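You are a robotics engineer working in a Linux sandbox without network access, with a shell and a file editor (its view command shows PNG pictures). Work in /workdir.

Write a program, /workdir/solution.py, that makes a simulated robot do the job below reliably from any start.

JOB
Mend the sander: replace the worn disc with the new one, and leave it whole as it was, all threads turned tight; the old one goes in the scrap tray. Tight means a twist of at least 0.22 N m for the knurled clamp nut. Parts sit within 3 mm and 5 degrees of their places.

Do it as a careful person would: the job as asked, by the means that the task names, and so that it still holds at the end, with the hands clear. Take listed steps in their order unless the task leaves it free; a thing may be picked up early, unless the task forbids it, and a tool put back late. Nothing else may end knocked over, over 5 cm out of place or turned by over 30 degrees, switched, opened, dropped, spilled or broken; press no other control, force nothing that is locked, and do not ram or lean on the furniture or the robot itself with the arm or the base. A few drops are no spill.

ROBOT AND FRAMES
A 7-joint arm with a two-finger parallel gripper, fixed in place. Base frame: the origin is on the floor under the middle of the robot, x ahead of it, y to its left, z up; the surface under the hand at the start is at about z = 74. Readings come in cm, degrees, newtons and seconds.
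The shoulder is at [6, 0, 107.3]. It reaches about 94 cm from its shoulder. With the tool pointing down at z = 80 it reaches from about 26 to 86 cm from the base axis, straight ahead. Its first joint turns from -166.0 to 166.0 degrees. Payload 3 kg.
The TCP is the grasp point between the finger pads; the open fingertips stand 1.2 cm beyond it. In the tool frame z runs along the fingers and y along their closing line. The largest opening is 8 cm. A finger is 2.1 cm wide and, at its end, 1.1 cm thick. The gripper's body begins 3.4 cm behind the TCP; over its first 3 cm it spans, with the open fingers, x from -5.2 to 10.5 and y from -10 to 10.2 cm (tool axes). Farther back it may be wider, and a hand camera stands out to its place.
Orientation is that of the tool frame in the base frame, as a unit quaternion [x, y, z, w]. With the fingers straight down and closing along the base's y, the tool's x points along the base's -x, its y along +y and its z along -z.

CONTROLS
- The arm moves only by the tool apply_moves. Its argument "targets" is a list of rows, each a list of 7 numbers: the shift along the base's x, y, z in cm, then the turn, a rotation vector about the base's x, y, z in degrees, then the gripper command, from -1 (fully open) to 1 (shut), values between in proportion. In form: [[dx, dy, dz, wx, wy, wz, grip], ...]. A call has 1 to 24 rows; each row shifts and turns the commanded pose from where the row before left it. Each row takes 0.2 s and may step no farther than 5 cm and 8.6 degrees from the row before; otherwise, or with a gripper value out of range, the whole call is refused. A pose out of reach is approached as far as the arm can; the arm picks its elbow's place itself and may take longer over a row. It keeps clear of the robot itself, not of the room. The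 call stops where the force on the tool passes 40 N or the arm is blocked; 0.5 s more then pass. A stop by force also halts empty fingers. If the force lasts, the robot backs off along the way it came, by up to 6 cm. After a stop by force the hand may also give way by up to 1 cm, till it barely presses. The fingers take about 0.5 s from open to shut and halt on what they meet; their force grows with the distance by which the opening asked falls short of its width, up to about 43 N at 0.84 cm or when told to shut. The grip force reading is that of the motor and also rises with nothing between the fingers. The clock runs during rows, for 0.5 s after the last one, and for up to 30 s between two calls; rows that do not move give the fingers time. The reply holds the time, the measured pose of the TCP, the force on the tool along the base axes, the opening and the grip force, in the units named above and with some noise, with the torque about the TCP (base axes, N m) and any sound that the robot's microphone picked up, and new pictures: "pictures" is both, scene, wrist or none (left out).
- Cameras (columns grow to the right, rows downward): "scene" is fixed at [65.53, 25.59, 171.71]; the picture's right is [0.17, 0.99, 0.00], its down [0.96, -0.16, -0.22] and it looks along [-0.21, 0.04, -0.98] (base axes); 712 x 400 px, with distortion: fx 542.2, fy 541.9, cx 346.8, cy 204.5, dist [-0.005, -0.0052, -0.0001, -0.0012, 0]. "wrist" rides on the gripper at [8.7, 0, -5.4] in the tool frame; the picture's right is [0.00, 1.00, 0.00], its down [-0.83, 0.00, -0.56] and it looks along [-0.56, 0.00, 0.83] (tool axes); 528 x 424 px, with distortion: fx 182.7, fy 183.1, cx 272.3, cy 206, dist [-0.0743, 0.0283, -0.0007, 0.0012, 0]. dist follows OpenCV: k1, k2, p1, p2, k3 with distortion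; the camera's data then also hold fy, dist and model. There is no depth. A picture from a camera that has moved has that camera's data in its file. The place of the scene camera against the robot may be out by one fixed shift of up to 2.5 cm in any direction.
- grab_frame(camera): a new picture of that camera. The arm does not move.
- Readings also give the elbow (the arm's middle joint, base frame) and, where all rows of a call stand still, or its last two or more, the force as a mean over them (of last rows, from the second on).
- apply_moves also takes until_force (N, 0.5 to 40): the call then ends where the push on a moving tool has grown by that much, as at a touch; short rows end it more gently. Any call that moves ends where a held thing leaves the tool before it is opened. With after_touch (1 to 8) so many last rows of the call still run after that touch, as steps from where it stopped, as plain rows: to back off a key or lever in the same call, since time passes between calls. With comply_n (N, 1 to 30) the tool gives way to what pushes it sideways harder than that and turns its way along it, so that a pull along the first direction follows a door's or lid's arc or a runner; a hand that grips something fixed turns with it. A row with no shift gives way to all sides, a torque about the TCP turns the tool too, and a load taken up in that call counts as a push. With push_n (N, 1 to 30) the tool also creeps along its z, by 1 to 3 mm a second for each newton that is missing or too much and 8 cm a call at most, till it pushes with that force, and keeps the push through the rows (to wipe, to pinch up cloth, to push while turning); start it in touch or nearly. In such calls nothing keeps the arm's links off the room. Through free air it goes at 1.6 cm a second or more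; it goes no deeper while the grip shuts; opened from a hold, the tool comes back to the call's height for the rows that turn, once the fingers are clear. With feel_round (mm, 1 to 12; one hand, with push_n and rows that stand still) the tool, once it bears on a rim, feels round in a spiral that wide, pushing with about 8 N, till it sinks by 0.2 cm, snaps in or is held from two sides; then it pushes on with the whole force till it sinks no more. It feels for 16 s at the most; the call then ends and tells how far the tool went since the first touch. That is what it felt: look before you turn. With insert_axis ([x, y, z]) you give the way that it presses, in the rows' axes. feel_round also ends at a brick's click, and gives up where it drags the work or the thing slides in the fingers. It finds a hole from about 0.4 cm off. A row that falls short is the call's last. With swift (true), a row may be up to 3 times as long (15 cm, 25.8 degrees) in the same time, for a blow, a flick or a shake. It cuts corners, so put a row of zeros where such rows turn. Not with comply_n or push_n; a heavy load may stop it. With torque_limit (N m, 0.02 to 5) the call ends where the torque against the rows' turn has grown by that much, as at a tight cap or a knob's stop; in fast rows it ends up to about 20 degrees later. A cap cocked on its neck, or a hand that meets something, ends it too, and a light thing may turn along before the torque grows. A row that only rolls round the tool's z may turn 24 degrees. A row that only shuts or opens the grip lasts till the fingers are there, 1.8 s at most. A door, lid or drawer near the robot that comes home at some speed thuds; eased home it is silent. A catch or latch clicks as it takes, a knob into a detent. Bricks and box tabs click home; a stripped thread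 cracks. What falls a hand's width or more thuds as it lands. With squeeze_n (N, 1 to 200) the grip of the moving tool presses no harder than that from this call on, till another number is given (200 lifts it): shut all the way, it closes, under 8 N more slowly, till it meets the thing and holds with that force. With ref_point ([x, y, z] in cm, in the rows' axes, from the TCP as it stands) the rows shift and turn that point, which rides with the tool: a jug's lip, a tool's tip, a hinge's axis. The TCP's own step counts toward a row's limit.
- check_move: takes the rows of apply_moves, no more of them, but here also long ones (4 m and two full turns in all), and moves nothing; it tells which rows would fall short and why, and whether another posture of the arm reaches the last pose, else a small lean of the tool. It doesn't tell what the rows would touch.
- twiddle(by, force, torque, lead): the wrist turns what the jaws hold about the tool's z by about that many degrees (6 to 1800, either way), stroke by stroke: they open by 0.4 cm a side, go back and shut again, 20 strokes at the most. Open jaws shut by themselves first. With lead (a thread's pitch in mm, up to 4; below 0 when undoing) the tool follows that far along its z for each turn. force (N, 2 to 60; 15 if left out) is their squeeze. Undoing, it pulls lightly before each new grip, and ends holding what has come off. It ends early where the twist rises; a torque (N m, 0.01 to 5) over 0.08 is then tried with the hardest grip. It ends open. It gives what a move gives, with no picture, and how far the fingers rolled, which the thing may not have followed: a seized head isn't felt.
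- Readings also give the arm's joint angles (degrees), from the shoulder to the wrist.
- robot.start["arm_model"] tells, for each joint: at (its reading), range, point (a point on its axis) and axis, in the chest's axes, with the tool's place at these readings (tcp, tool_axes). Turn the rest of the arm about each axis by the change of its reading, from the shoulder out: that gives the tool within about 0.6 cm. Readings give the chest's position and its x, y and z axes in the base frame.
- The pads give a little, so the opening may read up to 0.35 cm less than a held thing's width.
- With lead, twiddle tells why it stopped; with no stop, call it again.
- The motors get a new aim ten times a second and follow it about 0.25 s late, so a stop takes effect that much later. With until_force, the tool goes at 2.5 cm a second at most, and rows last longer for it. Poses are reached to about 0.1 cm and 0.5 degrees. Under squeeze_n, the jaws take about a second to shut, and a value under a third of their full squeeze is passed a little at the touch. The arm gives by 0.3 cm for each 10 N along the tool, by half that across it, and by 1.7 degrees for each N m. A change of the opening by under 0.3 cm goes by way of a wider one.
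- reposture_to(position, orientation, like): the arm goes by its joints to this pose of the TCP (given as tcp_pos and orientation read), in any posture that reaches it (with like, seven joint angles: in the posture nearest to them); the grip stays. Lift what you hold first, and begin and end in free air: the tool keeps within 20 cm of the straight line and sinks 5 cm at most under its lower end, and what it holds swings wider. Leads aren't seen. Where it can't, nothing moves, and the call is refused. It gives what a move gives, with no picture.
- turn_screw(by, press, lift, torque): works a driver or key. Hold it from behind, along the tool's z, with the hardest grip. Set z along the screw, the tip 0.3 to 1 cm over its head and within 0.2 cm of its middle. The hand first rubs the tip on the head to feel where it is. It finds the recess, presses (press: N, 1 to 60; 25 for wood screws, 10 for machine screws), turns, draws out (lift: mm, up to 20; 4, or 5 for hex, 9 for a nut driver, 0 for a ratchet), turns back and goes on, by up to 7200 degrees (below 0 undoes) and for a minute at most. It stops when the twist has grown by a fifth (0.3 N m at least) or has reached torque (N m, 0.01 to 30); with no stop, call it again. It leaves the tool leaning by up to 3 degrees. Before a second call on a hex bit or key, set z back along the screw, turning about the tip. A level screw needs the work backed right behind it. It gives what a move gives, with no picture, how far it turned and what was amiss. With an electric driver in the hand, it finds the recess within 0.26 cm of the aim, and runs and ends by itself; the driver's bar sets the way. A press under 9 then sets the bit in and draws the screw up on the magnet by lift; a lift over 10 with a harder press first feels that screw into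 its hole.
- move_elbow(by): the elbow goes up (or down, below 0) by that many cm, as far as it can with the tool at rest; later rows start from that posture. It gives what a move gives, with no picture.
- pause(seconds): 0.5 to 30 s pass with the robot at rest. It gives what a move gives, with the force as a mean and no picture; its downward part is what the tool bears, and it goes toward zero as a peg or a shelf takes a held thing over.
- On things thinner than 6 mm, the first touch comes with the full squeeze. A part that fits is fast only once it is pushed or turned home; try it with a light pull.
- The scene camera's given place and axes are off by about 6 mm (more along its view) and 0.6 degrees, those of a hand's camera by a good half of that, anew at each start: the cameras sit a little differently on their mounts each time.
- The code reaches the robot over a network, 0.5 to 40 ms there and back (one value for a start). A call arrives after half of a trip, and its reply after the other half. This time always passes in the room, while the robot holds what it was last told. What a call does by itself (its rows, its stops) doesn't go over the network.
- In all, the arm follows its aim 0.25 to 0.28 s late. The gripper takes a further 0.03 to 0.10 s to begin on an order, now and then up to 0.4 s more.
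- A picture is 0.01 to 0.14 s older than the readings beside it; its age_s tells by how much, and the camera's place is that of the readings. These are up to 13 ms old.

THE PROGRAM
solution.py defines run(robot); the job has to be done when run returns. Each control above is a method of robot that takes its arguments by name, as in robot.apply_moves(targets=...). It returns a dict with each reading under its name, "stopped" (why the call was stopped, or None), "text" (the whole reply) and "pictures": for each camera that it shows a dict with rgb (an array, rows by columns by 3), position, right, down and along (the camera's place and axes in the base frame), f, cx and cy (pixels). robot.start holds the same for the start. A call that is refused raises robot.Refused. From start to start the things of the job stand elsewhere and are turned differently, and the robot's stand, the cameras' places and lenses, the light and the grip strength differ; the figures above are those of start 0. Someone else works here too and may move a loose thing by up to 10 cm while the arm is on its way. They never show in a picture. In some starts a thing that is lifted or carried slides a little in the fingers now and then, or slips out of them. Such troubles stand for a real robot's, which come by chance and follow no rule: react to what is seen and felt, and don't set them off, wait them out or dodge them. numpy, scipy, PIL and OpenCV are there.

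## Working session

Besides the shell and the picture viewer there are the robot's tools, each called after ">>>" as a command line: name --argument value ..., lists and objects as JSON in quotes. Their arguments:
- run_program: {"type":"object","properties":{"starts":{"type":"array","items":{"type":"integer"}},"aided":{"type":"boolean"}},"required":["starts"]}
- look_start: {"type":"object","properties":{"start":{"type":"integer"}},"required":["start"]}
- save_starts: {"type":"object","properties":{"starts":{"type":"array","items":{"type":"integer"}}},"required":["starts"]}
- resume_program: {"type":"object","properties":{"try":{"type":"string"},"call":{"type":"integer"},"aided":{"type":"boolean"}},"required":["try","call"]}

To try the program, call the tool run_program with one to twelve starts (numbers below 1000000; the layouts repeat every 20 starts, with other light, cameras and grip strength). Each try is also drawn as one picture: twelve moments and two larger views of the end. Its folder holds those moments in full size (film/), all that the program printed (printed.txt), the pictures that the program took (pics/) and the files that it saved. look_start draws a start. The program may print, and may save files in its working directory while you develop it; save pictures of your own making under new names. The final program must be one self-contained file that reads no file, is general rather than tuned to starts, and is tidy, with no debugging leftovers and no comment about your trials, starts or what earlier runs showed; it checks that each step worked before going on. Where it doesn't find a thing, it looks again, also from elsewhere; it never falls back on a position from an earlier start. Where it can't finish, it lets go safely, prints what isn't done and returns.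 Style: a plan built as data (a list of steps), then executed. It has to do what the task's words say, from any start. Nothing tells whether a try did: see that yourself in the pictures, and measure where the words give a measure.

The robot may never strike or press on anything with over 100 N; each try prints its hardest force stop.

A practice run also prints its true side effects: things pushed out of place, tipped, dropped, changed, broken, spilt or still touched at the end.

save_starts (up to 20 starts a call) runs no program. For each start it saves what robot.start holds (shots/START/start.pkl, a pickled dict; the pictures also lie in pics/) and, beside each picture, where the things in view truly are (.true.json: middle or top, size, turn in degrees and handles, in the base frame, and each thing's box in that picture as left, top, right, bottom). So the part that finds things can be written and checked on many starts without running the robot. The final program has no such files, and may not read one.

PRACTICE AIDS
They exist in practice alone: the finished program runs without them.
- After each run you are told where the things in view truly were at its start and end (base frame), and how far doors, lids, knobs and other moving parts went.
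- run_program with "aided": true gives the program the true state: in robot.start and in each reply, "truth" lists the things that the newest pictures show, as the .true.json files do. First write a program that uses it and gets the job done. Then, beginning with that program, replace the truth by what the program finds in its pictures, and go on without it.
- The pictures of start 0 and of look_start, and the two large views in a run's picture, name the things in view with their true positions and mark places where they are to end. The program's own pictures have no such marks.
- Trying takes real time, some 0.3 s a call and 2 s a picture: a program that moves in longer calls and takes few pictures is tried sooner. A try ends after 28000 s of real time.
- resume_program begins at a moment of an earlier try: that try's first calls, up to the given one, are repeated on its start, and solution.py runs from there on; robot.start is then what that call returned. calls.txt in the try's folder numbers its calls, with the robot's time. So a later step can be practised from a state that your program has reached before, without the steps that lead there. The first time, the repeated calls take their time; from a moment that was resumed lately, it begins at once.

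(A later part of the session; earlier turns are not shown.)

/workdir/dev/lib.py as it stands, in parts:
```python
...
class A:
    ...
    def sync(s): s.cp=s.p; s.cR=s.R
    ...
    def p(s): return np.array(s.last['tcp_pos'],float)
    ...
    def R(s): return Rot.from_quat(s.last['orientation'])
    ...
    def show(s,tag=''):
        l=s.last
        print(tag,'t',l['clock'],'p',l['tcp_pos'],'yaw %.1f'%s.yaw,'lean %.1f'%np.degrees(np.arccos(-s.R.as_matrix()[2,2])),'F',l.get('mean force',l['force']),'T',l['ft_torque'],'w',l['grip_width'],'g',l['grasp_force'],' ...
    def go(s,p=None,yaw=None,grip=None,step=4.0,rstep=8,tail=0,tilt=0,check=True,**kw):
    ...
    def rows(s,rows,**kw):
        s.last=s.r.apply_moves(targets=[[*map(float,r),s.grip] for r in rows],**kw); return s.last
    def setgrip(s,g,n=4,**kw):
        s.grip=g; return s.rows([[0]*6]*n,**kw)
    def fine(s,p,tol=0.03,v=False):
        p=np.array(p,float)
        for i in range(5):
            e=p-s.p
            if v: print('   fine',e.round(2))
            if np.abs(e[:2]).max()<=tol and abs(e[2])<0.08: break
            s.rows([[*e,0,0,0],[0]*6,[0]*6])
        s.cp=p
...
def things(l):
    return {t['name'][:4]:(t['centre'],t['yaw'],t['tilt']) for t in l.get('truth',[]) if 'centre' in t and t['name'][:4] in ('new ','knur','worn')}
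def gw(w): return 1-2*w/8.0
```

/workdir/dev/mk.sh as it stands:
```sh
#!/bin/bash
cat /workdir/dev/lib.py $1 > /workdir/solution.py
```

>>> run_program --starts '[0]' --aided true

```text
start 0: the program ran to its end; ended at 192 s after 103 calls; force stops 0; side effects: head nut is still touched; picture: runs/009_start0/film.png
truly, at the start (base frame, cm): new disc middle [48.7, 47.2, 75.4], turned -78.0 degrees; knurled clamp nut middle [55.9, 36.1, 87.1], turned -45.0 degrees; worn disc middle [55.9, 36.1, 84.8], turned -45.0 degrees; scrap tray top [69.3, 21.2, 74.4], turned -45.0 degrees
truly, at the end (base frame, cm): new disc middle [48.7, 47.2, 75.4], turned -78.0 degrees; knurled clamp nut middle [55.8, 36.0, 88.5], turned -37.0 degrees; worn disc middle [55.9, 36.1, 84.8], turned -45.0 degrees; scrap tray top [69.3, 21.2, 74.4], turned -45.0 degrees; scrap tray middle [69.3, 21.2, 77.0], turned -45.0 degrees
[55.9, 36.1, 87.5], -156.0, 0)
rolled t 132.3 p [55.84, 36.08, 88.2] yaw 204.7 lean 0.3 F [-0.21, -0.42, -2.26] T [0.03, 0.01, 0.03] w 3.37 g 21.5 j7 -159.6 stop  
     ([55.9, 36.1, 87.6], 84.0, 0)
pull t 133.5 p [55.84, 36.08, 88.2] yaw 204.6 lean 0.2 F [-1.6, -0.7, -0.8] T [0.01, 0.01, 0.04] w 3.33 g 22.0 j7 -159.4 stop stopped in row 3: the force on the tool  
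     ([55.9, 36.1, 87.6], 84.0, 0)
shut t 143.8 p [55.86, 36.04, 88.23] yaw -35.2 lean 0.4 F [0.07, 0.19, -0.13] T [0.04, -0.02, 0.04] w 3.32 g 25.0 j7 62.1 stop  
     ([55.9, 36.1, 87.6], 84.0, 0)
rolled t 146.8 p [55.85, 36.05, 88.33] yaw 205.0 lean 0.5 F [0.14, 0.31, 0.44] T [0.01, 0.01, 0.0] w 3.32 g 25.2 j7 -159.3 stop  
     ([55.9, 36.1, 87.7], -36.0, 0)
pull t 147.7 p [55.85, 36.05, 88.33] yaw 205.0 lean 0.4 F [0.7, 1.0, 0.8] T [0.02, 0.04, 0.02] w 3.32 g 24.9 j7 -159.3 stop stopped in row 2: the force on the tool  
     ([55.9, 36.1, 87.7], -36.0, 0)
shut t 158.0 p [55.85, 36.08, 88.35] yaw -35.2 lean 0.2 F [0.15, 0.52, 0.2] T [0.01, -0.02, -0.01] w 3.34 g 24.7 j7 63.5 stop  
     ([55.9, 36.1, 87.7], -36.0, 0)
rolled t 160.9 p [55.89, 36.08, 88.47] yaw 204.8 lean 0.1 F [0.4, -0.28, 0.37] T [0.0, 0.01, 0.04] w 3.34 g 25.6 j7 -159.6 stop  
     ([55.9, 36.1, 87.8], -156.0, 0)
pull t 162.2 p [55.89, 36.08, 88.47] yaw 204.8 lean 0.1 F [-0.2, 0.4, -1.6] T [-0.03, 0.0, 0.04] w 3.34 g 25.2 j7 -159.5 stop stopped in row 4: the force on the tool  
     ([55.9, 36.1, 87.8], -156.0, 0)
shut t 172.5 p [55.82, 36.1, 88.47] yaw -34.6 lean 0.1 F [1.31, 1.84, 0.0] T [0.0, 0.02, 0.0] w 3.37 g 25.3 j7 63.0 stop  
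     ([55.9, 36.1, 87.8], -156.0, 0)
rolled t 175.5 p [55.9, 36.09, 88.57] yaw 205.4 lean 0.2 F [4.16, 2.21, -0.34] T [-0.03, -0.03, 0.03] w 3.37 g 26.1 j7 -159.4 stop  
     ([55.9, 36.1, 87.9], 84.0, 0)
pull t 176.6 p [55.9, 36.09, 88.57] yaw 205.7 lean 0.2 F [2.6, -0.6, -0.4] T [-0.06, 0.02, 0.0] w 3.37 g 25.5 j7 -159.6 stop stopped in row 3: the force on the tool  
     ([55.9, 36.1, 87.9], 84.0, 0)
shut t 187.1 p [55.86, 36.09, 88.68] yaw -35.2 lean 0.5 F [1.06, 1.12, 0.01] T [0.06, 0.02, -0.02] w 3.33 g 21.7 j7 64.5 stop  
     ([55.9, 36.1, 87.9], 84.0, 0)
rolled t 190.1 p [55.88, 36.05, 88.72] yaw 204.5 lean 0.3 F [0.48, 0.52, 0.29] T [-0.06, 0.01, 0.01] w 3.33 g 22.2 j7 -158.3 stop  
     ([55.8, 36.0, 87.9], -36.0, 0)
pull t 191.8 p [55.85, 36.04, 89.31] yaw 204.5 lean 0.3 F [-0.03, -0.19, -0.9] T [-0.02, 0.01, -0.02] w 3.33 g 22.4 j7 -158.5 stop  
     ([55.8, 36.0, 88.5], -37.0, 0)
```

```bash
cd /workdir; cat runs/009_start0/printed.txt | tr -d '\n' | sed 's/  *(\[/ ([/g; s/\(touch t\|push. t\|open t\|shut t\|comply t\|rolled t\|pull t\|(np.float64(\)/\n\1/g; s/np.float64//g' | cut -c1-200
```

```text
touch t 6.5 p [55.88, 36.13, 89.2] yaw 44.9 lean 0.1 F [-0.2, -0.1, 0.0] T [0.0, 0.01, 0.01] w 0.01 g 33.4 j7 -12.6 stop stopped in row 10: the force on the tool ([55.9, 36.1, 87.1], -45.0, 0)
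push3 t 8.7 p [55.88, 36.14, 89.2] yaw 44.9 lean 0.1 F [-0.68, -0.7, 3.03] T [0.01, 0.01, 0.0] w 0.01 g 33.1 j7 -12.7 stop ([55.9, 36.1, 87.1], -45.0, 0)clock: 8.7; tcp_pos: [55.88, 36.14, 89.2]; orie
push8 t 10.8 p [55.88, 36.14, 89.2] yaw 44.9 lean 0.0 F [-2.03, -1.83, 7.88] T [0.01, 0.05, -0.03] w 0.01 g 33.3 j7 -12.7 stop ([55.9, 36.1, 87.1], -45.0, 0)
open t 15.6 p [55.84, 36.25, 87.39] yaw 0.3 lean 0.2 F [0.08, -0.18, 0.09] T [0.0, -0.01, 0.0] w 4.93 g 0.0 j7 28.7 stop ([55.9, 36.1, 87.1], -45.0, 0)
shut t 17.5 p [55.88, 36.05, 87.46] yaw 0.1 lean 0.2 F [-0.36, -4.22, 2.29] T [0.14, -0.07, -0.06] w 3.26 g 42.5 j7 28.8 stop ([55.9, 36.1, 87.1], -45.0, 0)
comply t 19.2 p [55.88, 36.05, 87.46] yaw 0.2 lean 0.2 F [0.73, -0.52, 0.59] T [0.06, -0.04, -0.04] w 3.26 g 43.3 j7 28.7 stop ([55.9, 36.1, 87.1], -45.0, 0)
open t 20.8 p [55.88, 36.05, 87.46] yaw 0.2 lean 0.2 F [0.12, -0.14, -0.09] T [0.02, 0.04, -0.02] w 5.05 g 0.0 j7 28.7 stop ([55.9, 36.1, 87.1], -45.0, 0)
open t 23.5 p [55.74, 36.07, 87.71] yaw -60.3 lean 0.1 F [0.0, 0.32, 0.09] T [0.02, -0.03, 0.02] w 5.05 g 0.2 j7 84.9 stop ([55.9, 36.1, 87.1], -45.0, 0)
shut t 25.4 p [55.83, 36.12, 87.72] yaw -60.3 lean 0.2 F [3.88, 2.42, -0.24] T [0.06, 0.11, -0.02] w 3.22 g 43.1 j7 84.9 stop ([55.9, 36.1, 87.1], -45.0, 0)
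comply t 27.1 p [55.83, 36.12, 87.72] yaw -60.3 lean 0.2 F [0.73, 0.43, 0.52] T [0.14, -0.01, -0.04] w 3.22 g 43.8 j7 84.9 stop ([55.9, 36.1, 87.1], -45.0, 0)
open t 28.7 p [55.83, 36.12, 87.72] yaw -60.3 lean 0.2 F [-0.22, -0.09, 0.3] T [0.05, 0.01, -0.03] w 5.06 g 0.1 j7 84.9 stop ([55.9, 36.1, 87.1], -45.0, 0)
shut t 37.7 p [55.91, 36.01, 87.66] yaw -49.8 lean 0.2 F [0.19, 0.27, 0.21] T [-0.23, 0.15, 0.01] w 3.28 g 43.0 j7 75.3 stop ([55.9, 36.1, 87.1], -45.0, 0)
((0.023), (0.029)) -49.0 ([55.9, 36.1, 87.1], -44.0, 0)
((-0.007), (0.009)) -48.1 ([55.9, 36.1, 87.1], -43.0, 0)
((-0.013), (0.021)) -47.0 ([55.9, 36.1, 87.1], -42.0, 0)
((-0.013), (0.012)) -46.2 ([55.9, 36.1, 87.1], -41.0, 0)
((-0.007), (0.012)) -45.0 ([55.9, 36.1, 87.1], -40.0, 0)
((0.0), (0.029)) -43.8 ([55.9, 36.1, 87.1], -39.0, 0)
((-0.01), (0.024)) -42.8 ([55.9, 36.1, 87.1], -38.0, 0)
((-0.017), (0.045)) -41.8 ([55.9, 36.1, 87.1], -37.0, 0)
shut t 75.8 p [55.9, 36.04, 87.74] yaw -35.0 lean 0.2 F [0.36, 0.77, 0.49] T [0.05, -0.08, 0.01] w 3.37 g 22.8 j7 61.7 stop ([55.9, 36.1, 87.1], -37.0, 0)
rolled t 78.8 p [55.82, 36.04, 87.86] yaw 205.4 lean 0.2 F [-1.13, 2.65, 0.18] T [0.0, -0.05, -0.03] w 3.37 g 23.1 j7 -159.8 stop ([55.9, 36.1, 87.2], -156.0, 0)
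shut t 89.3 p [55.84, 36.09, 87.89] yaw -35.6 lean 0.4 F [0.2, 0.26, 0.16] T [0.14, -0.17, -0.01] w 3.33 g 24.4 j7 62.7 stop ([55.9, 36.1, 87.2], -156.0, 0)
rolled t 92.2 p [55.86, 36.09, 87.97] yaw 204.7 lean 0.5 F [2.22, 3.16, -0.65] T [-0.02, 0.04, 0.07] w 3.33 g 24.3 j7 -159.6 stop ([55.9, 36.1, 87.3], 84.0, 0)
shut t 102.8 p [55.88, 36.05, 87.94] yaw -35.2 lean 0.5 F [3.19, 2.58, -0.17] T [-0.06, 0.09, -0.02] w 3.33 g 24.4 j7 62.1 stop ([55.9, 36.1, 87.3], 84.0, 0)
rolled t 105.7 p [55.85, 36.06, 88.06] yaw 204.8 lean 0.3 F [0.04, -0.04, 0.52] T [0.02, -0.02, -0.02] w 3.33 g 24.3 j7 -159.2 stop ([55.9, 36.1, 87.4], -36.0, 0)
shut t 116.2 p [55.84, 36.07, 88.08] yaw -35.0 lean 0.0 F [0.78, 1.53, 0.02] T [-0.03, -0.03, -0.02] w 3.35 g 24.7 j7 62.1 stop ([55.9, 36.1, 87.4], -36.0, 0)
rolled t 119.2 p [55.89, 36.06, 88.18] yaw 205.2 lean 0.1 F [1.17, 1.93, -0.36] T [0.0, 0.03, -0.04] w 3.35 g 25.4 j7 -159.9 stop ([55.9, 36.1, 87.5], -156.0, 0)
shut t 129.4 p [55.88, 36.05, 88.09] yaw -35.3 lean 0.2 F [0.69, 0.92, 0.07] T [0.02, 0.02, 0.0] w 3.37 g 21.5 j7 62.6 stop ([55.9, 36.1, 87.5], -156.0, 0)
rolled t 132.3 p [55.84, 36.08, 88.2] yaw 204.7 lean 0.3 F [-0.21, -0.42, -2.26] T [0.03, 0.01, 0.03] w 3.37 g 21.5 j7 -159.6 stop ([55.9, 36.1, 87.6], 84.0, 0)
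pull t 133.5 p [55.84, 36.08, 88.2] yaw 204.6 lean 0.2 F [-1.6, -0.7, -0.8] T [0.01, 0.01, 0.04] w 3.33 g 22.0 j7 -159.4 stop stopped in row 3: the force on the tool ([55.9, 36.1, 87.6], 84.0, 0)
shut t 143.8 p [55.86, 36.04, 88.23] yaw -35.2 lean 0.4 F [0.07, 0.19, -0.13] T [0.04, -0.02, 0.04] w 3.32 g 25.0 j7 62.1 stop ([55.9, 36.1, 87.6], 84.0, 0)
rolled t 146.8 p [55.85, 36.05, 88.33] yaw 205.0 lean 0.5 F [0.14, 0.31, 0.44] T [0.01, 0.01, 0.0] w 3.32 g 25.2 j7 -159.3 stop ([55.9, 36.1, 87.7], -36.0, 0)
pull t 147.7 p [55.85, 36.05, 88.33] yaw 205.0 lean 0.4 F [0.7, 1.0, 0.8] T [0.02, 0.04, 0.02] w 3.32 g 24.9 j7 -159.3 stop stopped in row 2: the force on the tool ([55.9, 36.1, 87.7], -36.0, 0)
shut t 158.0 p [55.85, 36.08, 88.35] yaw -35.2 lean 0.2 F [0.15, 0.52, 0.2] T [0.01, -0.02, -0.01] w 3.34 g 24.7 j7 63.5 stop ([55.9, 36.1, 87.7], -36.0, 0)
rolled t 160.9 p [55.89, 36.08, 88.47] yaw 204.8 lean 0.1 F [0.4, -0.28, 0.37] T [0.0, 0.01, 0.04] w 3.34 g 25.6 j7 -159.6 stop ([55.9, 36.1, 87.8], -156.0, 0)
pull t 162.2 p [55.89, 36.08, 88.47] yaw 204.8 lean 0.1 F [-0.2, 0.4, -1.6] T [-0.03, 0.0, 0.04] w 3.34 g 25.2 j7 -159.5 stop stopped in row 4: the force on the tool ([55.9, 36.1, 87.8], -156.0, 0)
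shut t 172.5 p [55.82, 36.1, 88.47] yaw -34.6 lean 0.1 F [1.31, 1.84, 0.0] T [0.0, 0.02, 0.0] w 3.37 g 25.3 j7 63.0 stop ([55.9, 36.1, 87.8], -156.0, 0)
rolled t 175.5 p [55.9, 36.09, 88.57] yaw 205.4 lean 0.2 F [4.16, 2.21, -0.34] T [-0.03, -0.03, 0.03] w 3.37 g 26.1 j7 -159.4 stop ([55.9, 36.1, 87.9], 84.0, 0)
pull t 176.6 p [55.9, 36.09, 88.57] yaw 205.7 lean 0.2 F [2.6, -0.6, -0.4] T [-0.06, 0.02, 0.0] w 3.37 g 25.5 j7 -159.6 stop stopped in row 3: the force on the tool ([55.9, 36.1, 87.9], 84.0, 0)
shut t 187.1 p [55.86, 36.09, 88.68] yaw -35.2 lean 0.5 F [1.06, 1.12, 0.01] T [0.06, 0.02, -0.02] w 3.33 g 21.7 j7 64.5 stop ([55.9, 36.1, 87.9], 84.0, 0)
rolled t 190.1 p [55.88, 36.05, 88.72] yaw 204.5 lean 0.3 F [0.48, 0.52, 0.29] T [-0.06, 0.01, 0.01] w 3.33 g 22.2 j7 -158.3 stop ([55.8, 36.0, 87.9], -36.0, 0)
pull t 191.8 p [55.85, 36.04, 89.31] yaw 204.5 lean 0.3 F [-0.03, -0.19, -0.9] T [-0.02, 0.01, -0.02] w 3.33 g 22.4 j7 -158.5 stop ([55.8, 36.0, 88.5], -37.0, 0)
```

```bash
cd /workdir; tail -10 runs/008_start0/calls.txt | tr '\n' ';'
cat > dev/e8.py <<'E'
def run(robot):
    a=A(robot,gw(5))
    n=np.array([55.86,36.06,87.1])
    def S(tag): a.show(tag); print('    ',things(a.last).get('knur'))
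    def T(k=3):
        v=[]
        for i in range(k): a.last=robot.pause(seconds=.5); v.append(a.last['ft_torque'][2])
        return '%.2f'%np.mean(v)
    a.go([n[0],n[1],87.8],200,tail=3); 
    for i in range(4):
        a.setgrip(1,n=3,squeeze_n=200); S('shut')
        a.rows([[0,0,-0.01*8/24,0,0,-8]]*24,torque_limit=0.15); S('rolled');print(a.last['stopped']); a.sync()
        if a.last['stopped']: break
        a.setgrip(gw(4.6),n=2); a.go(yaw=200)
    print(T(),round(a.yaw,1),things(a.last).get('knur'))
    for i in range(8):
        a.rows([[0,0,0,0,0,-1.0]]+[[0]*6]*2); t=T(); print(t,round(a.yaw,1),things(a.last).get('knur'))
        if abs(float(t))>.5: break
    print('back')
    for i in range(10):
        a.rows([[0,0,0,0,0,0.7]]+[[0]*6]*2); t=T(); print(t,round(a.yaw,1),things(a.last).get('knur'))
E
dev/mk.sh dev/e8.py
```

```text
94 323.0 s apply_moves;95 324.0 s pause;96 376.2 s twiddle;97 376.2 s grab_frame;98 429.8 s twiddle;99 429.8 s grab_frame;100 483.7 s twiddle;101 483.7 s grab_frame;102 519.1 s twiddle;103 519.2 s grab_frame;
```

>>> resume_program --try "008_start0" --call 99 --aided true

```text
start 0: the program ran to its end; ended at 559 s after 93 calls; force stops 0; side effects: head nut is still touched; picture: runs/010_start0/film.png
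truly, at the start (base frame, cm): new disc middle [48.7, 47.2, 75.4], turned -78.0 degrees; knurled clamp nut middle [55.9, 36.1, 87.1], turned -45.0 degrees; worn disc middle [55.9, 36.1, 84.8], turned -45.0 degrees; scrap tray top [69.3, 21.2, 74.4], turned -45.0 degrees
truly, at the end (base frame, cm): new disc middle [55.9, 36.0, 84.8], turned -74.0 degrees; knurled clamp nut middle [55.9, 36.1, 87.1], turned 115.0 degrees; worn disc middle [69.3, 21.1, 75.8], turned -44.0 degrees; scrap tray top [69.3, 21.2, 74.4], turned -45.0 degrees; scrap tray middle [69.3, 21.2, 77.0], turned -45.0 degrees
shut t 435.9 p [55.83, 36.05, 87.81] yaw 200.2 lean 0.3 F [0.28, -1.19, 0.03] T [-0.01, 0.01, 0.0] w 3.3 g 42.8 j7 -150.8 stop  
     ([55.9, 36.1, 87.3], -31.0, 0)
rolled t 441.2 p [55.88, 36.07, 87.74] yaw 8.1 lean 0.3 F [2.1, -0.5, -0.1] T [-0.14, -0.08, 0.02] w 3.27 g 42.4 j7 25.7 stop  
     ([55.9, 36.1, 87.3], 137.0, 0)
None
shut t 449.9 p [55.84, 36.06, 87.77] yaw 200.0 lean 0.2 F [0.1, 0.1, 0.23] T [-0.25, -0.04, 0.03] w 3.31 g 42.8 j7 -150.6 stop  
     ([55.9, 36.1, 87.3], 137.0, 0)
rolled t 455.9 p [55.88, 36.08, 87.68] yaw 8.1 lean 0.2 F [1.4, 0.5, -3.8] T [0.1, -0.05, -0.01] w 3.31 g 43.4 j7 25.5 stop  
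     ([55.9, 36.1, 87.2], -55.0, 0)
None
shut t 465.2 p [55.77, 36.02, 87.77] yaw 199.9 lean 0.1 F [-0.12, 0.52, 0.32] T [0.16, -0.12, 0.0] w 3.28 g 43.6 j7 -150.6 stop  
     ([55.9, 36.1, 87.2], -55.0, 0)
rolled t 470.5 p [55.99, 36.08, 87.69] yaw 7.8 lean 0.3 F [3.8, 5.1, 1.1] T [0.04, -0.14, 0.08] w 3.28 g 43.4 j7 26.2 stop  
     ([55.9, 36.1, 87.1], 113.0, 0)
None
shut t 479.5 p [55.81, 36.04, 87.76] yaw 200.0 lean 0.1 F [-0.03, -0.05, 0.1] T [0.2, 0.02, -0.05] w 3.31 g 43.4 j7 -150.7 stop  
     ([55.9, 36.1, 87.1], 113.0, 0)
rolled t 480.4 p [55.8, 36.04, 87.76] yaw 193.7 lean 0.1 F [-0.3, 0.9, 1.3] T [0.1, -0.04, 0.01] w 3.29 g 42.8 j7 -144.8 stop stopped in row 3: the torque grew by the 
     ([55.9, 36.1, 87.1], 110.0, 0)
stopped in row 3: the torque grew by the amount asked; the commanded pose is now the measured one
0.01 193.7 ([55.9, 36.1, 87.1], 110.0, 0)
0.04 192.6 ([55.9, 36.1, 87.1], 109.0, 0)
0.02 191.6 ([55.9, 36.1, 87.1], 108.0, 0)
0.05 190.6 ([55.9, 36.1, 87.1], 107.0, 0)
0.04 189.5 ([55.9, 36.1, 87.1], 106.0, 0)
0.03 188.5 ([55.9, 36.1, 87.1], 106.0, 0)
-0.02 187.5 ([55.9, 36.1, 87.1], 106.0, 0)
0.04 186.5 ([55.9, 36.1, 87.1], 106.0, 0)
-0.04 185.4 ([55.9, 36.1, 87.1], 106.0, 0)
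back
-0.09 186.0 ([55.9, 36.1, 87.1], 107.0, 0)
-0.05 186.7 ([55.9, 36.1, 87.1], 108.0, 0)
-0.07 187.5 ([55.9, 36.1, 87.1], 109.0, 0)
-0.05 188.3 ([55.9, 36.1, 87.1], 110.0, 0)
-0.03 188.7 ([55.9, 36.1, 87.1], 110.0, 0)
-0.03 189.3 ([55.9, 36.1, 87.1], 111.0, 0)
-0.02 190.3 ([55.9, 36.1, 87.1], 112.0, 0)
-0.03 190.9 ([55.9, 36.1, 87.1], 113.0, 0)
-0.03 191.6 ([55.9, 36.1, 87.1], 114.0, 0)
-0.03 192.5 ([55.9, 36.1, 87.1], 115.0, 0)
```

```bash
cd /workdir; cat > dev/e8.py <<'E'
def run(robot):
    a=A(robot,gw(5))
    n=np.array([55.86,36.06,87.1])
    def S(tag): print(tag,a.last['clock'],round(a.yaw,1),a.last['ft_torque'][2],things(a.last).get('knur'),(a.last['stopped'] or '')[:60], [l for l in a.last['text'].split('\n') if 'sound' in l or 'rolled' in l or 'strokes' in l or 'heard' in l])
    for tq in [0.22,0.22,0.3,0.3,0.4,0.4,0.5,0.5,0.6]:
        a.go([n[0],n[1],87.7],150,tail=2)
        a.setgrip(1,n=3,squeeze_n=200); 
        a.rows([[0,0,0,0,0,-3]]*24,torque_limit=tq); S('own %.2f'%tq); a.sync()
        a.setgrip(gw(4.6),n=2); S('  open')
    for tq in [0.4,0.5,0.6]:
        a.last=robot.twiddle(by=90,force=40,torque=tq,lead=0.01); S('tw %.2f'%tq); a.sync()
    for tq in [0.05,0.1,0.15,0.22,0.3,0.4]:
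        a.go([n[0],n[1],87.7],100,tail=2)
        a.setgrip(1,n=3,squeeze_n=200); 
        a.rows([[0,0,0,0,0,1.5]]*6,torque_limit=tq); S('undo %.2f'%tq); a.sync()
        a.setgrip(gw(4.6),n=2)
E
dev/mk.sh dev/e8.py; grep -n "479.5\|480.4" runs/010_start0/calls.txt
```

```text
116:116 479.5 s apply_moves
117:117 480.4 s apply_moves
```

>>> resume_program --try "010_start0" --call 115 --aided true

```text
start 0: the program ran to its end; ended at 591 s after 63 calls; force stops 0; side effects: none; picture: runs/011_start0/film.png
truly, at the start (base frame, cm): new disc middle [48.7, 47.2, 75.4], turned -78.0 degrees; knurled clamp nut middle [55.9, 36.1, 87.1], turned -45.0 degrees; worn disc middle [55.9, 36.1, 84.8], turned -45.0 degrees; scrap tray top [69.3, 21.2, 74.4], turned -45.0 degrees
truly, at the end (base frame, cm): new disc middle [55.9, 36.0, 84.8], turned -74.0 degrees; knurled clamp nut middle [55.9, 36.1, 87.1], turned 91.0 degrees; worn disc middle [69.3, 21.1, 75.8], turned -44.0 degrees; scrap tray top [69.3, 21.2, 74.4], turned -45.0 degrees; scrap tray middle [69.3, 21.2, 77.0], turned -45.0 degrees
 103.0, 0) stopped in row 2: the torque grew by the amount asked; the c []
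  open 489.3 148.9 0.01 ([55.9, 36.1, 87.1], 103.0, 0)  []
own 0.30 492.9 145.1 -0.12 ([55.9, 36.1, 87.1], 100.0, 0) stopped in row 3: the torque grew by the amount asked; the c []
  open 494.0 145.7 0.01 ([55.9, 36.1, 87.1], 100.0, 0)  []
own 0.30 497.7 144.0 -0.16 ([55.9, 36.1, 87.1], 99.0, 0) stopped in row 4: the torque grew by the amount asked; the c []
  open 498.8 144.5 0.0 ([55.9, 36.1, 87.1], 99.0, 0)  []
own 0.40 502.8 140.4 -0.28 ([55.9, 36.1, 87.1], 96.0, 0) stopped in row 5: the torque grew by the amount asked; the c []
  open 503.9 141.0 0.0 ([55.9, 36.1, 87.1], 96.0, 0)  []
own 0.40 508.5 140.0 -0.26 ([55.9, 36.1, 87.1], 95.0, 0) stopped in row 5: the torque grew by the amount asked; the c []
  open 509.6 140.5 0.01 ([55.9, 36.1, 87.1], 95.0, 0)  []
own 0.50 514.2 138.8 -0.28 ([55.9, 36.1, 87.1], 94.0, 0) stopped in row 6: the torque grew by the amount asked; the c []
  open 515.4 139.4 -0.02 ([55.9, 36.1, 87.1], 94.0, 0)  []
own 0.50 519.8 136.5 -0.24 ([55.9, 36.1, 87.1], 92.0, 0) stopped in row 7: the torque grew by the amount asked; the c []
  open 520.9 136.7 0.03 ([55.9, 36.1, 87.1], 92.0, 0)  []
own 0.60 525.9 135.3 0.12 ([55.9, 36.1, 87.1], 92.0, 0) stopped in row 7: the torque grew by the amount asked; the c []
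  open 527.0 135.3 0.02 ([55.9, 36.1, 87.1], 92.0, 0)  []
tw 0.40 538.1 135.0 -0.01 ([55.9, 36.1, 87.1], 92.0, 0) the twist at the wrist rose to the torque asked for ['fingers rolled: 1.0', 'strokes: 2']
tw 0.50 549.6 134.8 -0.02 ([55.9, 36.1, 87.1], 91.0, 0) the twist at the wrist rose to the torque asked for ['fingers rolled: 1.0', 'strokes: 2']
tw 0.60 558.8 45.0 -0.04 ([55.9, 36.1, 87.1], 91.0, 0)  ['fingers rolled: 90.0', 'strokes: 2']
undo 0.05 563.9 105.0 0.32 ([55.9, 36.1, 87.1], 91.0, 0) stopped in row 5: the torque grew by the amount asked; the c []
undo 0.10 568.5 101.4 0.63 ([55.9, 36.1, 87.1], 91.0, 0) stopped in row 3: the torque grew by the amount asked; the c []
undo 0.15 574.1 105.0 0.22 ([55.9, 36.1, 87.1], 91.0, 0) stopped in row 6: the torque grew by the amount asked; the c []
undo 0.22 579.4 105.2 0.38 ([55.9, 36.1, 87.1], 91.0, 0) stopped in row 6: the torque grew by the amount asked; the c []
undo 0.30 584.6 105.5 0.39 ([55.9, 36.1, 87.1], 91.0, 0) stopped in row 6: the torque grew by the amount asked; the c []
undo 0.40 589.9 106.0 0.05 ([55.9, 36.1, 87.1], 91.0, 0) stopped in row 6: the torque grew by the amount asked; the c []
```

```bash
cd /workdir; cat > dev/e9.py <<'E'
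def unit(y): return np.array([np.cos(np.radians(y)),np.sin(np.radians(y))])
def azi(p): return np.degrees(np.arctan2(p[1],p[0]-6))
def clear(p,yaw,obs):
    u=-unit(yaw); v=np.array([-u[1],u[0]]); d=obs[:,:2]-p[:2]
    x=d@u; y=d@v
    return (np.hypot(np.maximum(np.maximum(-5.2-x,x-10.5),0),np.maximum(abs(y)-10.2,0))-obs[:,2]).min()
def best_yaw(p,obs):
    ys=azi(p)+np.arange(-100,191,5)
    return max(ys,key=lambda y:min(clear(p,y,obs),4)-abs(y-azi(p)-45)/200)
def run(robot):
    shots=[]
    try: job(robot,shots)
    finally: pickle.dump(shots,open('shots.pkl','wb'))
def job(robot,shots):
    a=A(robot,-1); T={}
    def upd(l):
        for t in l.get('truth',[]): T[t['name'][:4]]=t
    upd(robot.start)
    def C(k): upd(a.last); t=T[k]; return np.array(t.get('centre',t.get('top')),float)
    def pic(tag,cam='wrist'):
        f=robot.grab_frame(camera=cam); upd(f)
        shots.append(dict(tag=tag,cam=cam,pic=f['pictures'][cam],tcp=a.p,quat=a.last['orientation'],truth=f['truth'],w=a.last['grip_width']))
    def H(tag,k):
        c=C(k); o=a.R.inv().apply(c-a.p)
        print('  ',tag,k,'t',a.last['clock'],'z',a.p[2],'off',o.round(2),'tilt',T[k]['tilt'],'w',a.last['grip_width'],'at',c,(a.last['stopped'] or '')[:30],[l for l in a.last['text'].split('\n') if 'sound' in l or 'thud' in l])
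        return a.last['grip_width']>2
    n=C('knur'); az=azi(n); tray=C('scra'); ty=T['scra']['yaw']
    obs=[[n[0],n[1],6]]+[[*(tray[:2]+unit(ty)*i+unit(ty+90)*j),1] for i in np.linspace(-7,7,5) for j in np.linspace(-9.5,9.5,7)]
    obs=np.array(obs)
    a.go([*(n[:2]-6*unit(az)),104],az,tail=2); pic('survey'); pic('survey','scene')
    for y in (az-90,az,az+90,az+180):
        a.go([*(n[:2]+3*unit(y)),93],y,tail=3); pic('sander')
    z=87.7; a.go([*n[:2],91],az-75,grip=gw(5)); a.go([*n[:2],z],tail=2,step=1); a.fine([*n[:2],z],tol=.05)
    for i in range(12):
        a.go([*n[:2],z],az-75,tail=1)
        a.setgrip(1,n=3,squeeze_n=200 if i==0 else 30)
        if i==0: pic('nut_on_held')
        a.rows([[0,0,0.01,0,0,24]]*10+[[0]*6]); z+=.1; a.sync()
        if i>=7:
            a.go(a.cp+[0,0,.6],step=.15,until_force=5,tail=2,check=False)
            if not a.last['stopped']: break
        a.setgrip(gw(4.6),n=2)
    print('strokes',i+1); a.setgrip(1,n=1,squeeze_n=200)
    def carry(k,p,yaw,z=92):
        a.go([*a.cp[:2],z]); H('up',k)
        m=(a.cp[:2]+p[:2])/2
        a.go([*m,z],(a.yaw+yaw)/2); H('mid',k)
        a.go([*p[:2],z],yaw,tail=1); ok=H('over',k); pic('held_'+k); return ok
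    def put(k,z,w,f=3):
        a.go([*a.cp[:2],z+1],tail=1); H('low',k)
        a.go([*a.cp[:2],z-.6],step=.1,until_force=f); H('touch',k); pic('touch_'+k)
        a.setgrip(gw(w),n=3); H('open',k)
        a.go([*a.cp[:2],a.cp[2]+5],tail=1); pic('left_'+k); a.go([*a.cp[:2],92])
    def pick(k,dz):
        for i in range(4):
            c=C(k); y=best_yaw(c,obs)
            tl=0
            if np.hypot(c[0]-6,c[1])>76: y=azi(c)+180; tl=8
            a.go([*c[:2],92],y,grip=-1,tail=1,tilt=tl); pic('over_'+k)
            if np.linalg.norm(C(k)-c)>.3: print('moved',k,c,C(k)); continue
            a.go([*c[:2],c[2]+6],tail=2,tilt=tl); pic('near_'+k)
            if np.linalg.norm(C(k)-c)>.3: print('moved late',k,c,C(k)); a.go([*c[:2],92],tilt=tl); continue
            a.go([*c[:2],c[2]+dz+.3],step=1,tail=1,until_force=6,tilt=tl); a.fine([*c[:2],c[2]+dz],tol=.05)
            a.setgrip(1,n=3); H('shut',k); pic('grip_'+k)
            if tl:
                a.go(a.cp+[0,0,.5],tilt=tl); a.go(a.cp-[*(5*unit(azi(c))),0],tilt=tl); a.go(a.cp-[0,0,.5],tilt=tl,tail=2); a.setgrip(-1); a.go([*a.cp[:2],92]); continue
            return
    d=C('new ')
    spots=[n[:2]+r*unit(t) for r in (14,16,18) for t in az+np.arange(-120,121,10)]
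    spots=[s for s in spots if np.linalg.norm(s-d[:2])>12 and np.hypot(s[0]-6,s[1])<76 and clear(s,best_yaw(s,obs),obs)>2]
    s=min(spots,key=lambda s:np.hypot(s[0]-6,s[1])*.2-(s-n[:2])@unit(ty+90)*.3); print('spot',s)
    H('free','knur'); pic('free_nut')
    carry('knur',s,best_yaw(s,obs),z=91); put('knur',75.6,6)
    y=ty+90 if ty+90-az>-90 else ty+270
    a.go([*n[:2],92],y,grip=-1,tail=2); pic('no_nut'); a.go([*n[:2],86.4],step=1,tail=1); a.fine([*n[:2],86.15],tol=.05); a.setgrip(1,n=3); H('shut','worn'); pic('grip_worn')
    a.go([*n[:2],91],step=.5,until_force=10); H('off','worn')
    carry('worn',C('scra'),y); put('worn',77.15,7)
    a.go([*(n[:2]+3*unit(y)),93],tail=2); pic('bare'); pic('bare','scene')
    for i in range(3):
        pick('new ',1.35)
        if carry('new ',n,a.yaw if abs(a.yaw-az-45)<130 else az-70): break
        pic('lost','scene')
    o=C('new ')-a.p
    a.fine([*(n[:2]-o[:2]),90.5],tol=.05); a.go([*a.cp[:2],85.6],step=.2,until_force=5); H('seat','new '); pic('seat_new')
    a.setgrip(-1,n=3); H('open','new '); a.go([*n[:2],92],tail=2); pic('new_on')
    for i in range(3):
        pick('knur',.7)
        if carry('knur',n,az+150,z=91): break
        pic('lost','scene')
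    o=C('knur')-a.p
    a.fine([*(n[:2]-o[:2]),89.5],tol=.05); a.go([*a.cp[:2],88],step=.1,until_force=3); H('seat','knur'); pic('seat_nut')
    z=a.p[2]
    for i in range(12):
        a.rows([[0,0,-0.01/2,0,0,-12]]*20,torque_limit=.35); z-=.1; a.sync(); H('turn','knur')
        a.setgrip(gw(4.6),n=2) if not a.last['stopped'] else None
        if a.last['stopped']: break
        a.go([*n[:2],z],az+160,tail=1); a.setgrip(1,n=3)
    a.setgrip(gw(6),n=2); a.go([*n[:2],93],tail=2); pic('end')
E
dev/mk.sh dev/e9.py
```

```text
(no output)
```

>>> run_program --starts '[1,2,3,4]' --aided true

```text
start 1: the program ran to its end; ended at 384 s after 194 calls; force stops 0; side effects: none; picture: runs/012_start1/film.png
truly, at the start (base frame, cm): new disc middle [52.7, 65.9, 75.4], turned 55.0 degrees; knurled clamp nut middle [52.3, 46.7, 87.1], turned -45.0 degrees; worn disc middle [52.3, 46.7, 84.8], turned -45.0 degrees; scrap tray top [65.8, 31.8, 74.4], turned -45.0 degrees
truly, at the end (base frame, cm): new disc middle [52.3, 46.6, 84.8], turned 146.0 degrees; knurled clamp nut middle [52.3, 46.7, 87.1], turned 67.0 degrees; worn disc middle [65.8, 31.9, 75.8], turned -45.0 degrees; scrap tray top [65.8, 31.8, 74.4], turned -45.0 degrees; scrap tray middle [65.8, 31.8, 77.0], turned -45.0 degrees
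0.03 0.01 1.37] tilt 0 w 4.27 at [52.3 46.7 90.5]  []
   mid worn t 180.7 z 91.88 off [ 0.01 -0.01  1.38] tilt 0 w 4.27 at [59.2 39.2 90.5]  []
   over worn t 182.2 z 91.77 off [-0.02  0.04  1.37] tilt 0 w 4.27 at [65.8 31.7 90.4]  []
   low worn t 183.8 z 78.01 off [-0.01  0.02  1.41] tilt 0 w 4.27 at [66.  31.8 76.6]  []
   touch worn t 185.9 z 77.39 off [-0.03  0.03  1.39] tilt 0 w 4.27 at [65.8 31.9 76. ] stopped in row 8: the force on []
   open worn t 187.3 z 77.41 off [-0.03  0.03  1.61] tilt 0 w 7.0 at [65.8 31.9 75.8]  []
   shut new  t 205.2 z 76.79 off [-0.17  0.01  1.38] tilt 0 w 4.3 at [52.7 65.9 75.4]  []
   shut new  t 218.9 z 76.76 off [-0.04 -0.01  1.36] tilt 0 w 4.23 at [49.9 61.8 75.4]  []
   up new  t 220.3 z 91.87 off [-0.07  0.02  1.37] tilt 0 w 4.23 at [49.8 61.6 90.5]  []
   mid new  t 224.3 z 92.0 off [-0.06  0.04  1.4 ] tilt 0 w 4.23 at [51.1 54.3 90.6]  []
   over new  t 228.4 z 91.98 off [-0.11  0.08  1.38] tilt 0 w 4.23 at [52.4 46.8 90.6]  []
   seat new  t 236.2 z 86.16 off [-0.12 -0.04  1.36] tilt 0 w 4.23 at [52.3 46.6 84.8] stopped in row 24: the force o []
   open new  t 237.6 z 86.16 off [-0.12 -0.04  1.36] tilt 0 w 7.99 at [52.3 46.6 84.8]  []
   shut knur t 247.5 z 75.6 off [ 0.05 -0.01  0.7 ] tilt 0 w 3.24 at [42.4 56.6 74.9]  []
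   up knur t 248.9 z 91.09 off [0.06 0.01 0.69] tilt 0 w 3.24 at [42.3 56.8 90.4]  []
   mid knur t 252.5 z 90.94 off [0.02 0.04 0.74] tilt 0 w 3.24 at [47.3 51.6 90.2]  []
   over knur t 256.3 z 90.98 off [ 0.04 -0.01  0.68] tilt 0 w 3.24 at [52.2 46.7 90.3]  []
   seat knur t 260.9 z 88.67 off [ 0.03 -0.02  0.77] tilt 0 w 3.24 at [52.3 46.7 87.9] stopped in row 9: the force on []
   turn knur t 265.5 z 88.57 off [ 0.05 -0.    0.77] tilt 0 w 3.24 at [52.3 46.7 87.8]  []
   turn knur t 280.2 z 88.36 off [0.06 0.01 0.66] tilt 0 w 3.29 at [52.3 46.7 87.7]  []
   turn knur t 294.8 z 88.22 off [0.08 0.01 0.62] tilt 0 w 3.29 at [52.3 46.7 87.6]  []
   turn knur t 309.8 z 87.95 off [0.07 0.01 0.45] tilt 0 w 3.31 at [52.3 46.7 87.5]  []
   turn knur t 324.2 z 88.14 off [0.09 0.01 0.74] tilt 0 w 3.3 at [52.3 46.7 87.4]  []
   turn knur t 339.1 z 87.92 off [0.12 0.   0.62] tilt 0 w 3.32 at [52.3 46.7 87.3]  []
   turn knur t 353.5 z 88.0 off [ 0.07 -0.01  0.8 ] tilt 0 w 3.31 at [52.3 46.7 87.2]  []
   turn knur t 368.4 z 87.76 off [0.08 0.02 0.66] tilt 0 w 3.32 at [52.3 46.7 87.1]  []
   turn knur t 381.4 z 87.62 off [0.   0.02 0.52] tilt 0 w 3.24 at [52.3 46.7 87.1] stopped in row 11: the torque  []

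start 2: the program ran to its end; ended at 363 s after 190 calls; force stops 0; side effects: none; picture: runs/012_start2/film.png
truly, at the start (base frame, cm): new disc middle [34.0, 50.3, 75.4], turned -169.0 degrees; knurled clamp nut middle [48.8, 43.1, 87.1], turned -45.0 degrees; worn disc middle [48.8, 43.1, 84.8], turned -45.0 degrees; scrap tray top [62.2, 28.3, 74.4], turned -45.0 degrees
truly, at the end (base frame, cm): new disc middle [48.8, 43.1, 84.8], turned -169.0 degrees; knurled clamp nut middle [48.8, 43.1, 87.1], turned 64.0 degrees; worn disc middle [62.3, 28.2, 75.8], turned -45.0 degrees; scrap tray top [62.2, 28.3, 74.4], turned -45.0 degrees; scrap tray middle [62.2, 28.3, 77.0], turned -45.0 degrees
.28] tilt 0 w 4.32 at [48.8 43.  89.7]  []
   up worn t 169.3 z 91.96 off [-0.02  0.06  1.36] tilt 0 w 4.32 at [48.7 43.1 90.6]  []
   mid worn t 170.5 z 91.89 off [-0.03 -0.05  1.29] tilt 0 w 4.32 at [55.6 35.7 90.6]  []
   over worn t 171.8 z 92.1 off [0.01 0.03 1.3 ] tilt 0 w 4.32 at [62.1 28.2 90.8]  []
   low worn t 173.3 z 78.25 off [ 0.04 -0.    1.25] tilt 0 w 4.32 at [62.  28.4 77. ]  []
   touch worn t 176.0 z 77.34 off [-0.01 -0.03  1.34] tilt 0 w 4.32 at [62.3 28.2 76. ] stopped in row 11: the force o []
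   open worn t 177.3 z 77.36 off [-0.01 -0.03  1.56] tilt 0 w 7.01 at [62.3 28.2 75.8]  []
   shut new  t 190.6 z 76.79 off [ 0.   -0.03  1.39] tilt 0 w 4.17 at [34.  50.3 75.4]  []
   up new  t 192.0 z 91.99 off [0.01 0.03 1.39] tilt 0 w 4.17 at [34.1 50.5 90.6]  []
   mid new  t 193.1 z 91.95 off [ 0.01 -0.02  1.35] tilt 0 w 4.17 at [41.4 46.6 90.6]  []
   over new  t 194.4 z 91.95 off [0.07 0.01 1.35] tilt 0 w 4.17 at [48.9 43.2 90.6]  []
   seat new  t 205.3 z 86.18 off [0.05 0.03 1.38] tilt 0 w 4.17 at [48.8 43.1 84.8] stopped in row 24: the force o []
   open new  t 206.7 z 86.19 off [0.13 0.08 1.39] tilt 0 w 7.98 at [48.8 43.1 84.8]  []
   shut knur t 226.7 z 75.65 off [-0.09 -0.01  0.75] tilt 0 w 3.24 at [55.5 57.6 74.9]  []
   up knur t 228.2 z 91.0 off [-0.1   0.08  0.7 ] tilt 0 w 3.24 at [55.5 57.6 90.3]  []
   mid knur t 229.5 z 91.23 off [-0.09  0.02  0.73] tilt 0 w 3.24 at [52.2 50.1 90.5]  []
   over knur t 230.8 z 91.06 off [-0.08  0.04  0.76] tilt 0 w 3.24 at [48.8 42.9 90.3]  []
   seat knur t 239.2 z 88.7 off [-0.09  0.02  0.8 ] tilt 0 w 3.24 at [48.8 43.1 87.9] stopped in row 11: the force o []
   turn knur t 243.8 z 88.6 off [-0.11 -0.02  0.8 ] tilt 0 w 3.24 at [48.8 43.1 87.8]  []
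   turn knur t 259.2 z 88.33 off [-0.08 -0.01  0.63] tilt 0 w 3.33 at [48.8 43.1 87.7]  []
   turn knur t 274.1 z 88.37 off [ 0.04 -0.04  0.77] tilt 0 w 3.27 at [48.8 43.1 87.6]  []
   turn knur t 288.5 z 88.33 off [-0.08 -0.02  0.83] tilt 0 w 3.26 at [48.8 43.1 87.5]  []
   turn knur t 302.9 z 87.97 off [-0.08 -0.03  0.57] tilt 0 w 3.27 at [48.8 43.1 87.4]  []
   turn knur t 317.5 z 88.1 off [-0.1  -0.02  0.8 ] tilt 0 w 3.21 at [48.8 43.1 87.3]  []
   turn knur t 332.9 z 87.88 off [-0.   -0.02  0.68] tilt 0 w 3.25 at [48.8 43.1 87.2]  []
   turn knur t 347.4 z 87.69 off [-0.   -0.01  0.59] tilt 0 w 3.26 at [48.8 43.1 87.1]  []
   turn knur t 360.6 z 87.93 off [-0.01 -0.02  0.83] tilt 0 w 3.22 at [48.8 43.1 87.1] stopped in row 12: the torque  []

start 3: the program ran to its end; ended at 371 s after 203 calls; force stops 0; side effects: none; picture: runs/012_start3/film.png
truly, at the start (base frame, cm): new disc middle [38.6, 40.3, 75.4], turned 37.0 degrees; knurled clamp nut middle [48.8, 29.0, 87.1], turned -45.0 degrees; worn disc middle [48.8, 29.0, 84.8], turned -45.0 degrees; scrap tray top [62.2, 14.1, 74.4], turned -45.0 degrees; scrap tray middle [62.2, 14.1, 77.0], turned -45.0 degrees
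truly, at the end (base frame, cm): new disc middle [48.8, 29.0, 84.8], turned 22.0 degrees; knurled clamp nut middle [48.8, 29.0, 87.1], turned 59.0 degrees; worn disc middle [62.2, 14.2, 75.8], turned -45.0 degrees; scrap tray top [62.2, 14.1, 74.4], turned -45.0 degrees; scrap tray middle [62.2, 14.1, 77.0], turned -45.0 degrees
'heard: thud']
   mid new  t 189.9 z 92.04 off [7.730e+00 1.000e-02 1.665e+01] tilt 0 w 0.01 at [38.1 40.  75.4]  []
   over new  t 191.1 z 92.01 off [15.38  0.51 16.63] tilt 0 w 0.01 at [38.1 40.  75.4]  []
   shut new  t 199.2 z 76.74 off [-0.01  0.03  1.34] tilt 0 w 4.31 at [38.2 40.  75.4]  []
   up new  t 200.6 z 92.01 off [-0.01  0.04  1.31] tilt 0 w 4.31 at [38.1 40.1 90.7]  []
   mid new  t 201.5 z 91.93 off [-0.01  0.03  1.33] tilt 0 w 4.31 at [43.4 34.5 90.6]  []
   over new  t 202.8 z 91.92 off [-0.06  0.01  1.32] tilt 0 w 4.31 at [48.8 28.9 90.6]  []
   seat new  t 207.9 z 88.55 off [ 0.01 -0.03  1.35] tilt 0 w 4.31 at [48.8 29.  87.2] stopped in row 12: the force o []
   open new  t 209.2 z 88.55 off [ 0.01 -0.04  3.75] tilt 0 w 7.96 at [48.8 29.  84.8]  []
   shut knur t 224.7 z 75.64 off [-0.   -0.04  0.74] tilt 0 w 3.32 at [59.4 43.6 74.9]  []
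   up knur t 226.1 z 91.08 off [ 0.28  0.21 16.18] tilt 0 w 0.0 at [59.8 43.4 74.9]  []
   mid knur t 226.8 z 91.17 off [ 0.19  0.19 16.27] tilt 0 w 0.0 at [59.8 43.4 74.9] stopped in row 1: the held thi []
   over knur t 228.5 z 90.89 off [ 12.18 -13.43  16.05] tilt 0 w 0.0 at [59.8 43.4 74.9]  []
   shut knur t 237.2 z 75.61 off [-0.04  0.    0.71] tilt 0 w 3.32 at [59.8 43.4 74.9]  []
   up knur t 238.5 z 91.04 off [-0.08 -0.04  0.74] tilt 0 w 3.32 at [59.7 43.4 90.3]  []
   mid knur t 239.9 z 90.97 off [-0.1  -0.04  0.77] tilt 0 w 3.32 at [54.2 36.3 90.2]  []
   over knur t 241.2 z 90.99 off [-0.12 -0.03  0.69] tilt 0 w 3.32 at [48.7 29.  90.3]  []
   seat knur t 247.0 z 88.72 off [-0.14 -0.02  0.82] tilt 0 w 3.3 at [48.8 29.  87.9] stopped in row 10: the force o []
   turn knur t 251.5 z 88.6 off [-0.12  0.02  0.8 ] tilt 0 w 3.3 at [48.8 29.  87.8]  []
   turn knur t 266.5 z 88.46 off [-0.17  0.02  0.76] tilt 0 w 3.26 at [48.8 29.  87.7]  []
   turn knur t 281.4 z 88.19 off [-0.14  0.02  0.59] tilt 0 w 3.26 at [48.8 29.  87.6]  []
   turn knur t 296.1 z 88.36 off [-0.13  0.02  0.86] tilt 0 w 3.23 at [48.8 29.  87.5]  []
   turn knur t 310.9 z 88.12 off [-0.18  0.02  0.72] tilt 0 w 3.27 at [48.8 29.  87.4]  []
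   turn knur t 325.7 z 87.96 off [-0.12  0.    0.66] tilt 0 w 3.21 at [48.8 29.  87.3]  []
   turn knur t 340.5 z 88.08 off [-0.14  0.01  0.88] tilt 0 w 3.25 at [48.8 29.  87.2]  []
   turn knur t 355.3 z 87.84 off [-0.14  0.02  0.74] tilt 0 w 3.24 at [48.8 29.  87.1]  []
   turn knur t 368.4 z 87.66 off [-0.12 -0.01  0.56] tilt 0 w 3.24 at [48.8 29.  87.1] stopped in row 12: the torque  []

start 4: the program crashed; ended at 293 s after 157 calls; force stops 0; side effects: none; picture: runs/012_start4/film.png
truly, at the start (base frame, cm): new disc middle [18.9, 46.7, 75.4], turned -130.0 degrees; knurled clamp nut middle [38.2, 39.6, 87.1], turned -45.0 degrees; worn disc middle [38.2, 39.6, 84.8], turned -45.0 degrees; scrap tray top [51.6, 24.8, 74.4], turned -45.0 degrees
truly, at the end (base frame, cm): new disc middle [38.2, 39.6, 84.8], turned -132.0 degrees; knurled clamp nut middle [38.2, 39.6, 87.4], turned -154.0 degrees; worn disc middle [51.5, 24.7, 75.8], turned -49.0 degrees; scrap tray top [51.6, 24.8, 74.4], turned -45.0 degrees; scrap tray middle [51.6, 24.8, 77.0], turned -45.0 degrees
 w 4.17 at [19.  46.7 75.4]  []
   up new  t 192.6 z 92.05 off [ 0.03 -0.05  1.35] tilt 0 w 4.17 at [18.9 46.5 90.7]  []
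   mid new  t 193.7 z 92.19 off [ 0.02 -0.03  1.39] tilt 0 w 4.17 at [28.6 43.1 90.8]  []
   over new  t 195.0 z 92.06 off [0.02 0.07 1.36] tilt 0 w 4.17 at [38.2 39.2 90.7]  []
   seat new  t 201.0 z 88.73 off [0.06 0.02 1.43] tilt 0 w 4.17 at [38.3 39.7 87.3] stopped in row 11: the force o []
   open new  t 202.4 z 88.73 off [0.01 0.15 3.93] tilt 0 w 7.99 at [38.2 39.6 84.8]  []
   shut knur t 212.1 z 75.57 off [-0.03  0.01  0.67] tilt 0 w 3.27 at [51.9 51.5 74.9]  []
   up knur t 213.6 z 90.89 off [-0.1   0.03  0.69] tilt 0 w 3.27 at [51.8 51.2 90.2]  []
   mid knur t 214.8 z 91.0 off [-0.06 -0.02  0.7 ] tilt 0 w 3.27 at [44.9 45.5 90.3]  []
   over knur t 216.1 z 91.04 off [-0.06  0.03  0.64] tilt 0 w 3.27 at [38.1 39.6 90.4]  []
   seat knur t 219.7 z 88.63 off [-0.14  0.01  0.73] tilt 0 w 3.27 at [38.2 39.6 87.9] stopped in row 10: the force o []
   turn knur t 224.3 z 88.53 off [-0.17  0.02  0.73] tilt 0 w 3.27 at [38.2 39.6 87.8]  []
   turn knur t 239.5 z 88.35 off [0.07 0.03 0.65] tilt 0 w 3.26 at [38.2 39.6 87.7]  []
   turn knur t 254.5 z 88.11 off [-0.24  0.02  0.51] tilt 0 w 3.27 at [38.2 39.6 87.6]  []
   turn knur t 269.3 z 88.18 off [-0.15 -0.01  0.68] tilt 0 w 3.25 at [38.2 39.6 87.5]  []
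   turn knur t 283.9 z 87.98 off [-0.22  0.01  0.58] tilt 0 w 3.24 at [38.2 39.6 87.4]  []
clock: 292.6
tcp_pos: [39.03, 39.59, 88.21]
orientation: [0.965, 0.264, -0.001, 0.004]
force: [-0.4, 0.4, 0.3]
ft_torque: [-0.02, 0.02, -0.04]
grip_width: 4.64
grasp_force: 0.2
joint angles: [25.5, 13.5, 24.1, 134.0, -10.3, 34.4, -153.1]
elbow: [17.69, 9.36, 136.25]
joints allow a turn about the tool's z of: [280.0, -90.0]
chest position: [-0.01, 0.0, 107.29]
chest axes: [[1.0, 0.0, 0.0], [0.0, 1.0, 0.0], [0.0, 0.0, 1.0]]
Traceback (most recent call last):
  File "solution.py", line 69, in run
    try: job(robot,shots)
         ~~~^^^^^^^^^^^^^
  File "solution.py", line 154, in job
    a.go([*n[:2],z],az+160,tail=1); a.setgrip(1,n=3)
    ~~~~^^^^^^^^^^^^^^^^^^^^^^^^^^
  File "solution.py", line 40, in go
    print(s.last['text']); raise RuntimeError('short')
                           ^^^^^^^^^^^^^^^^^^^^^^^^^^^
RuntimeError: short
```

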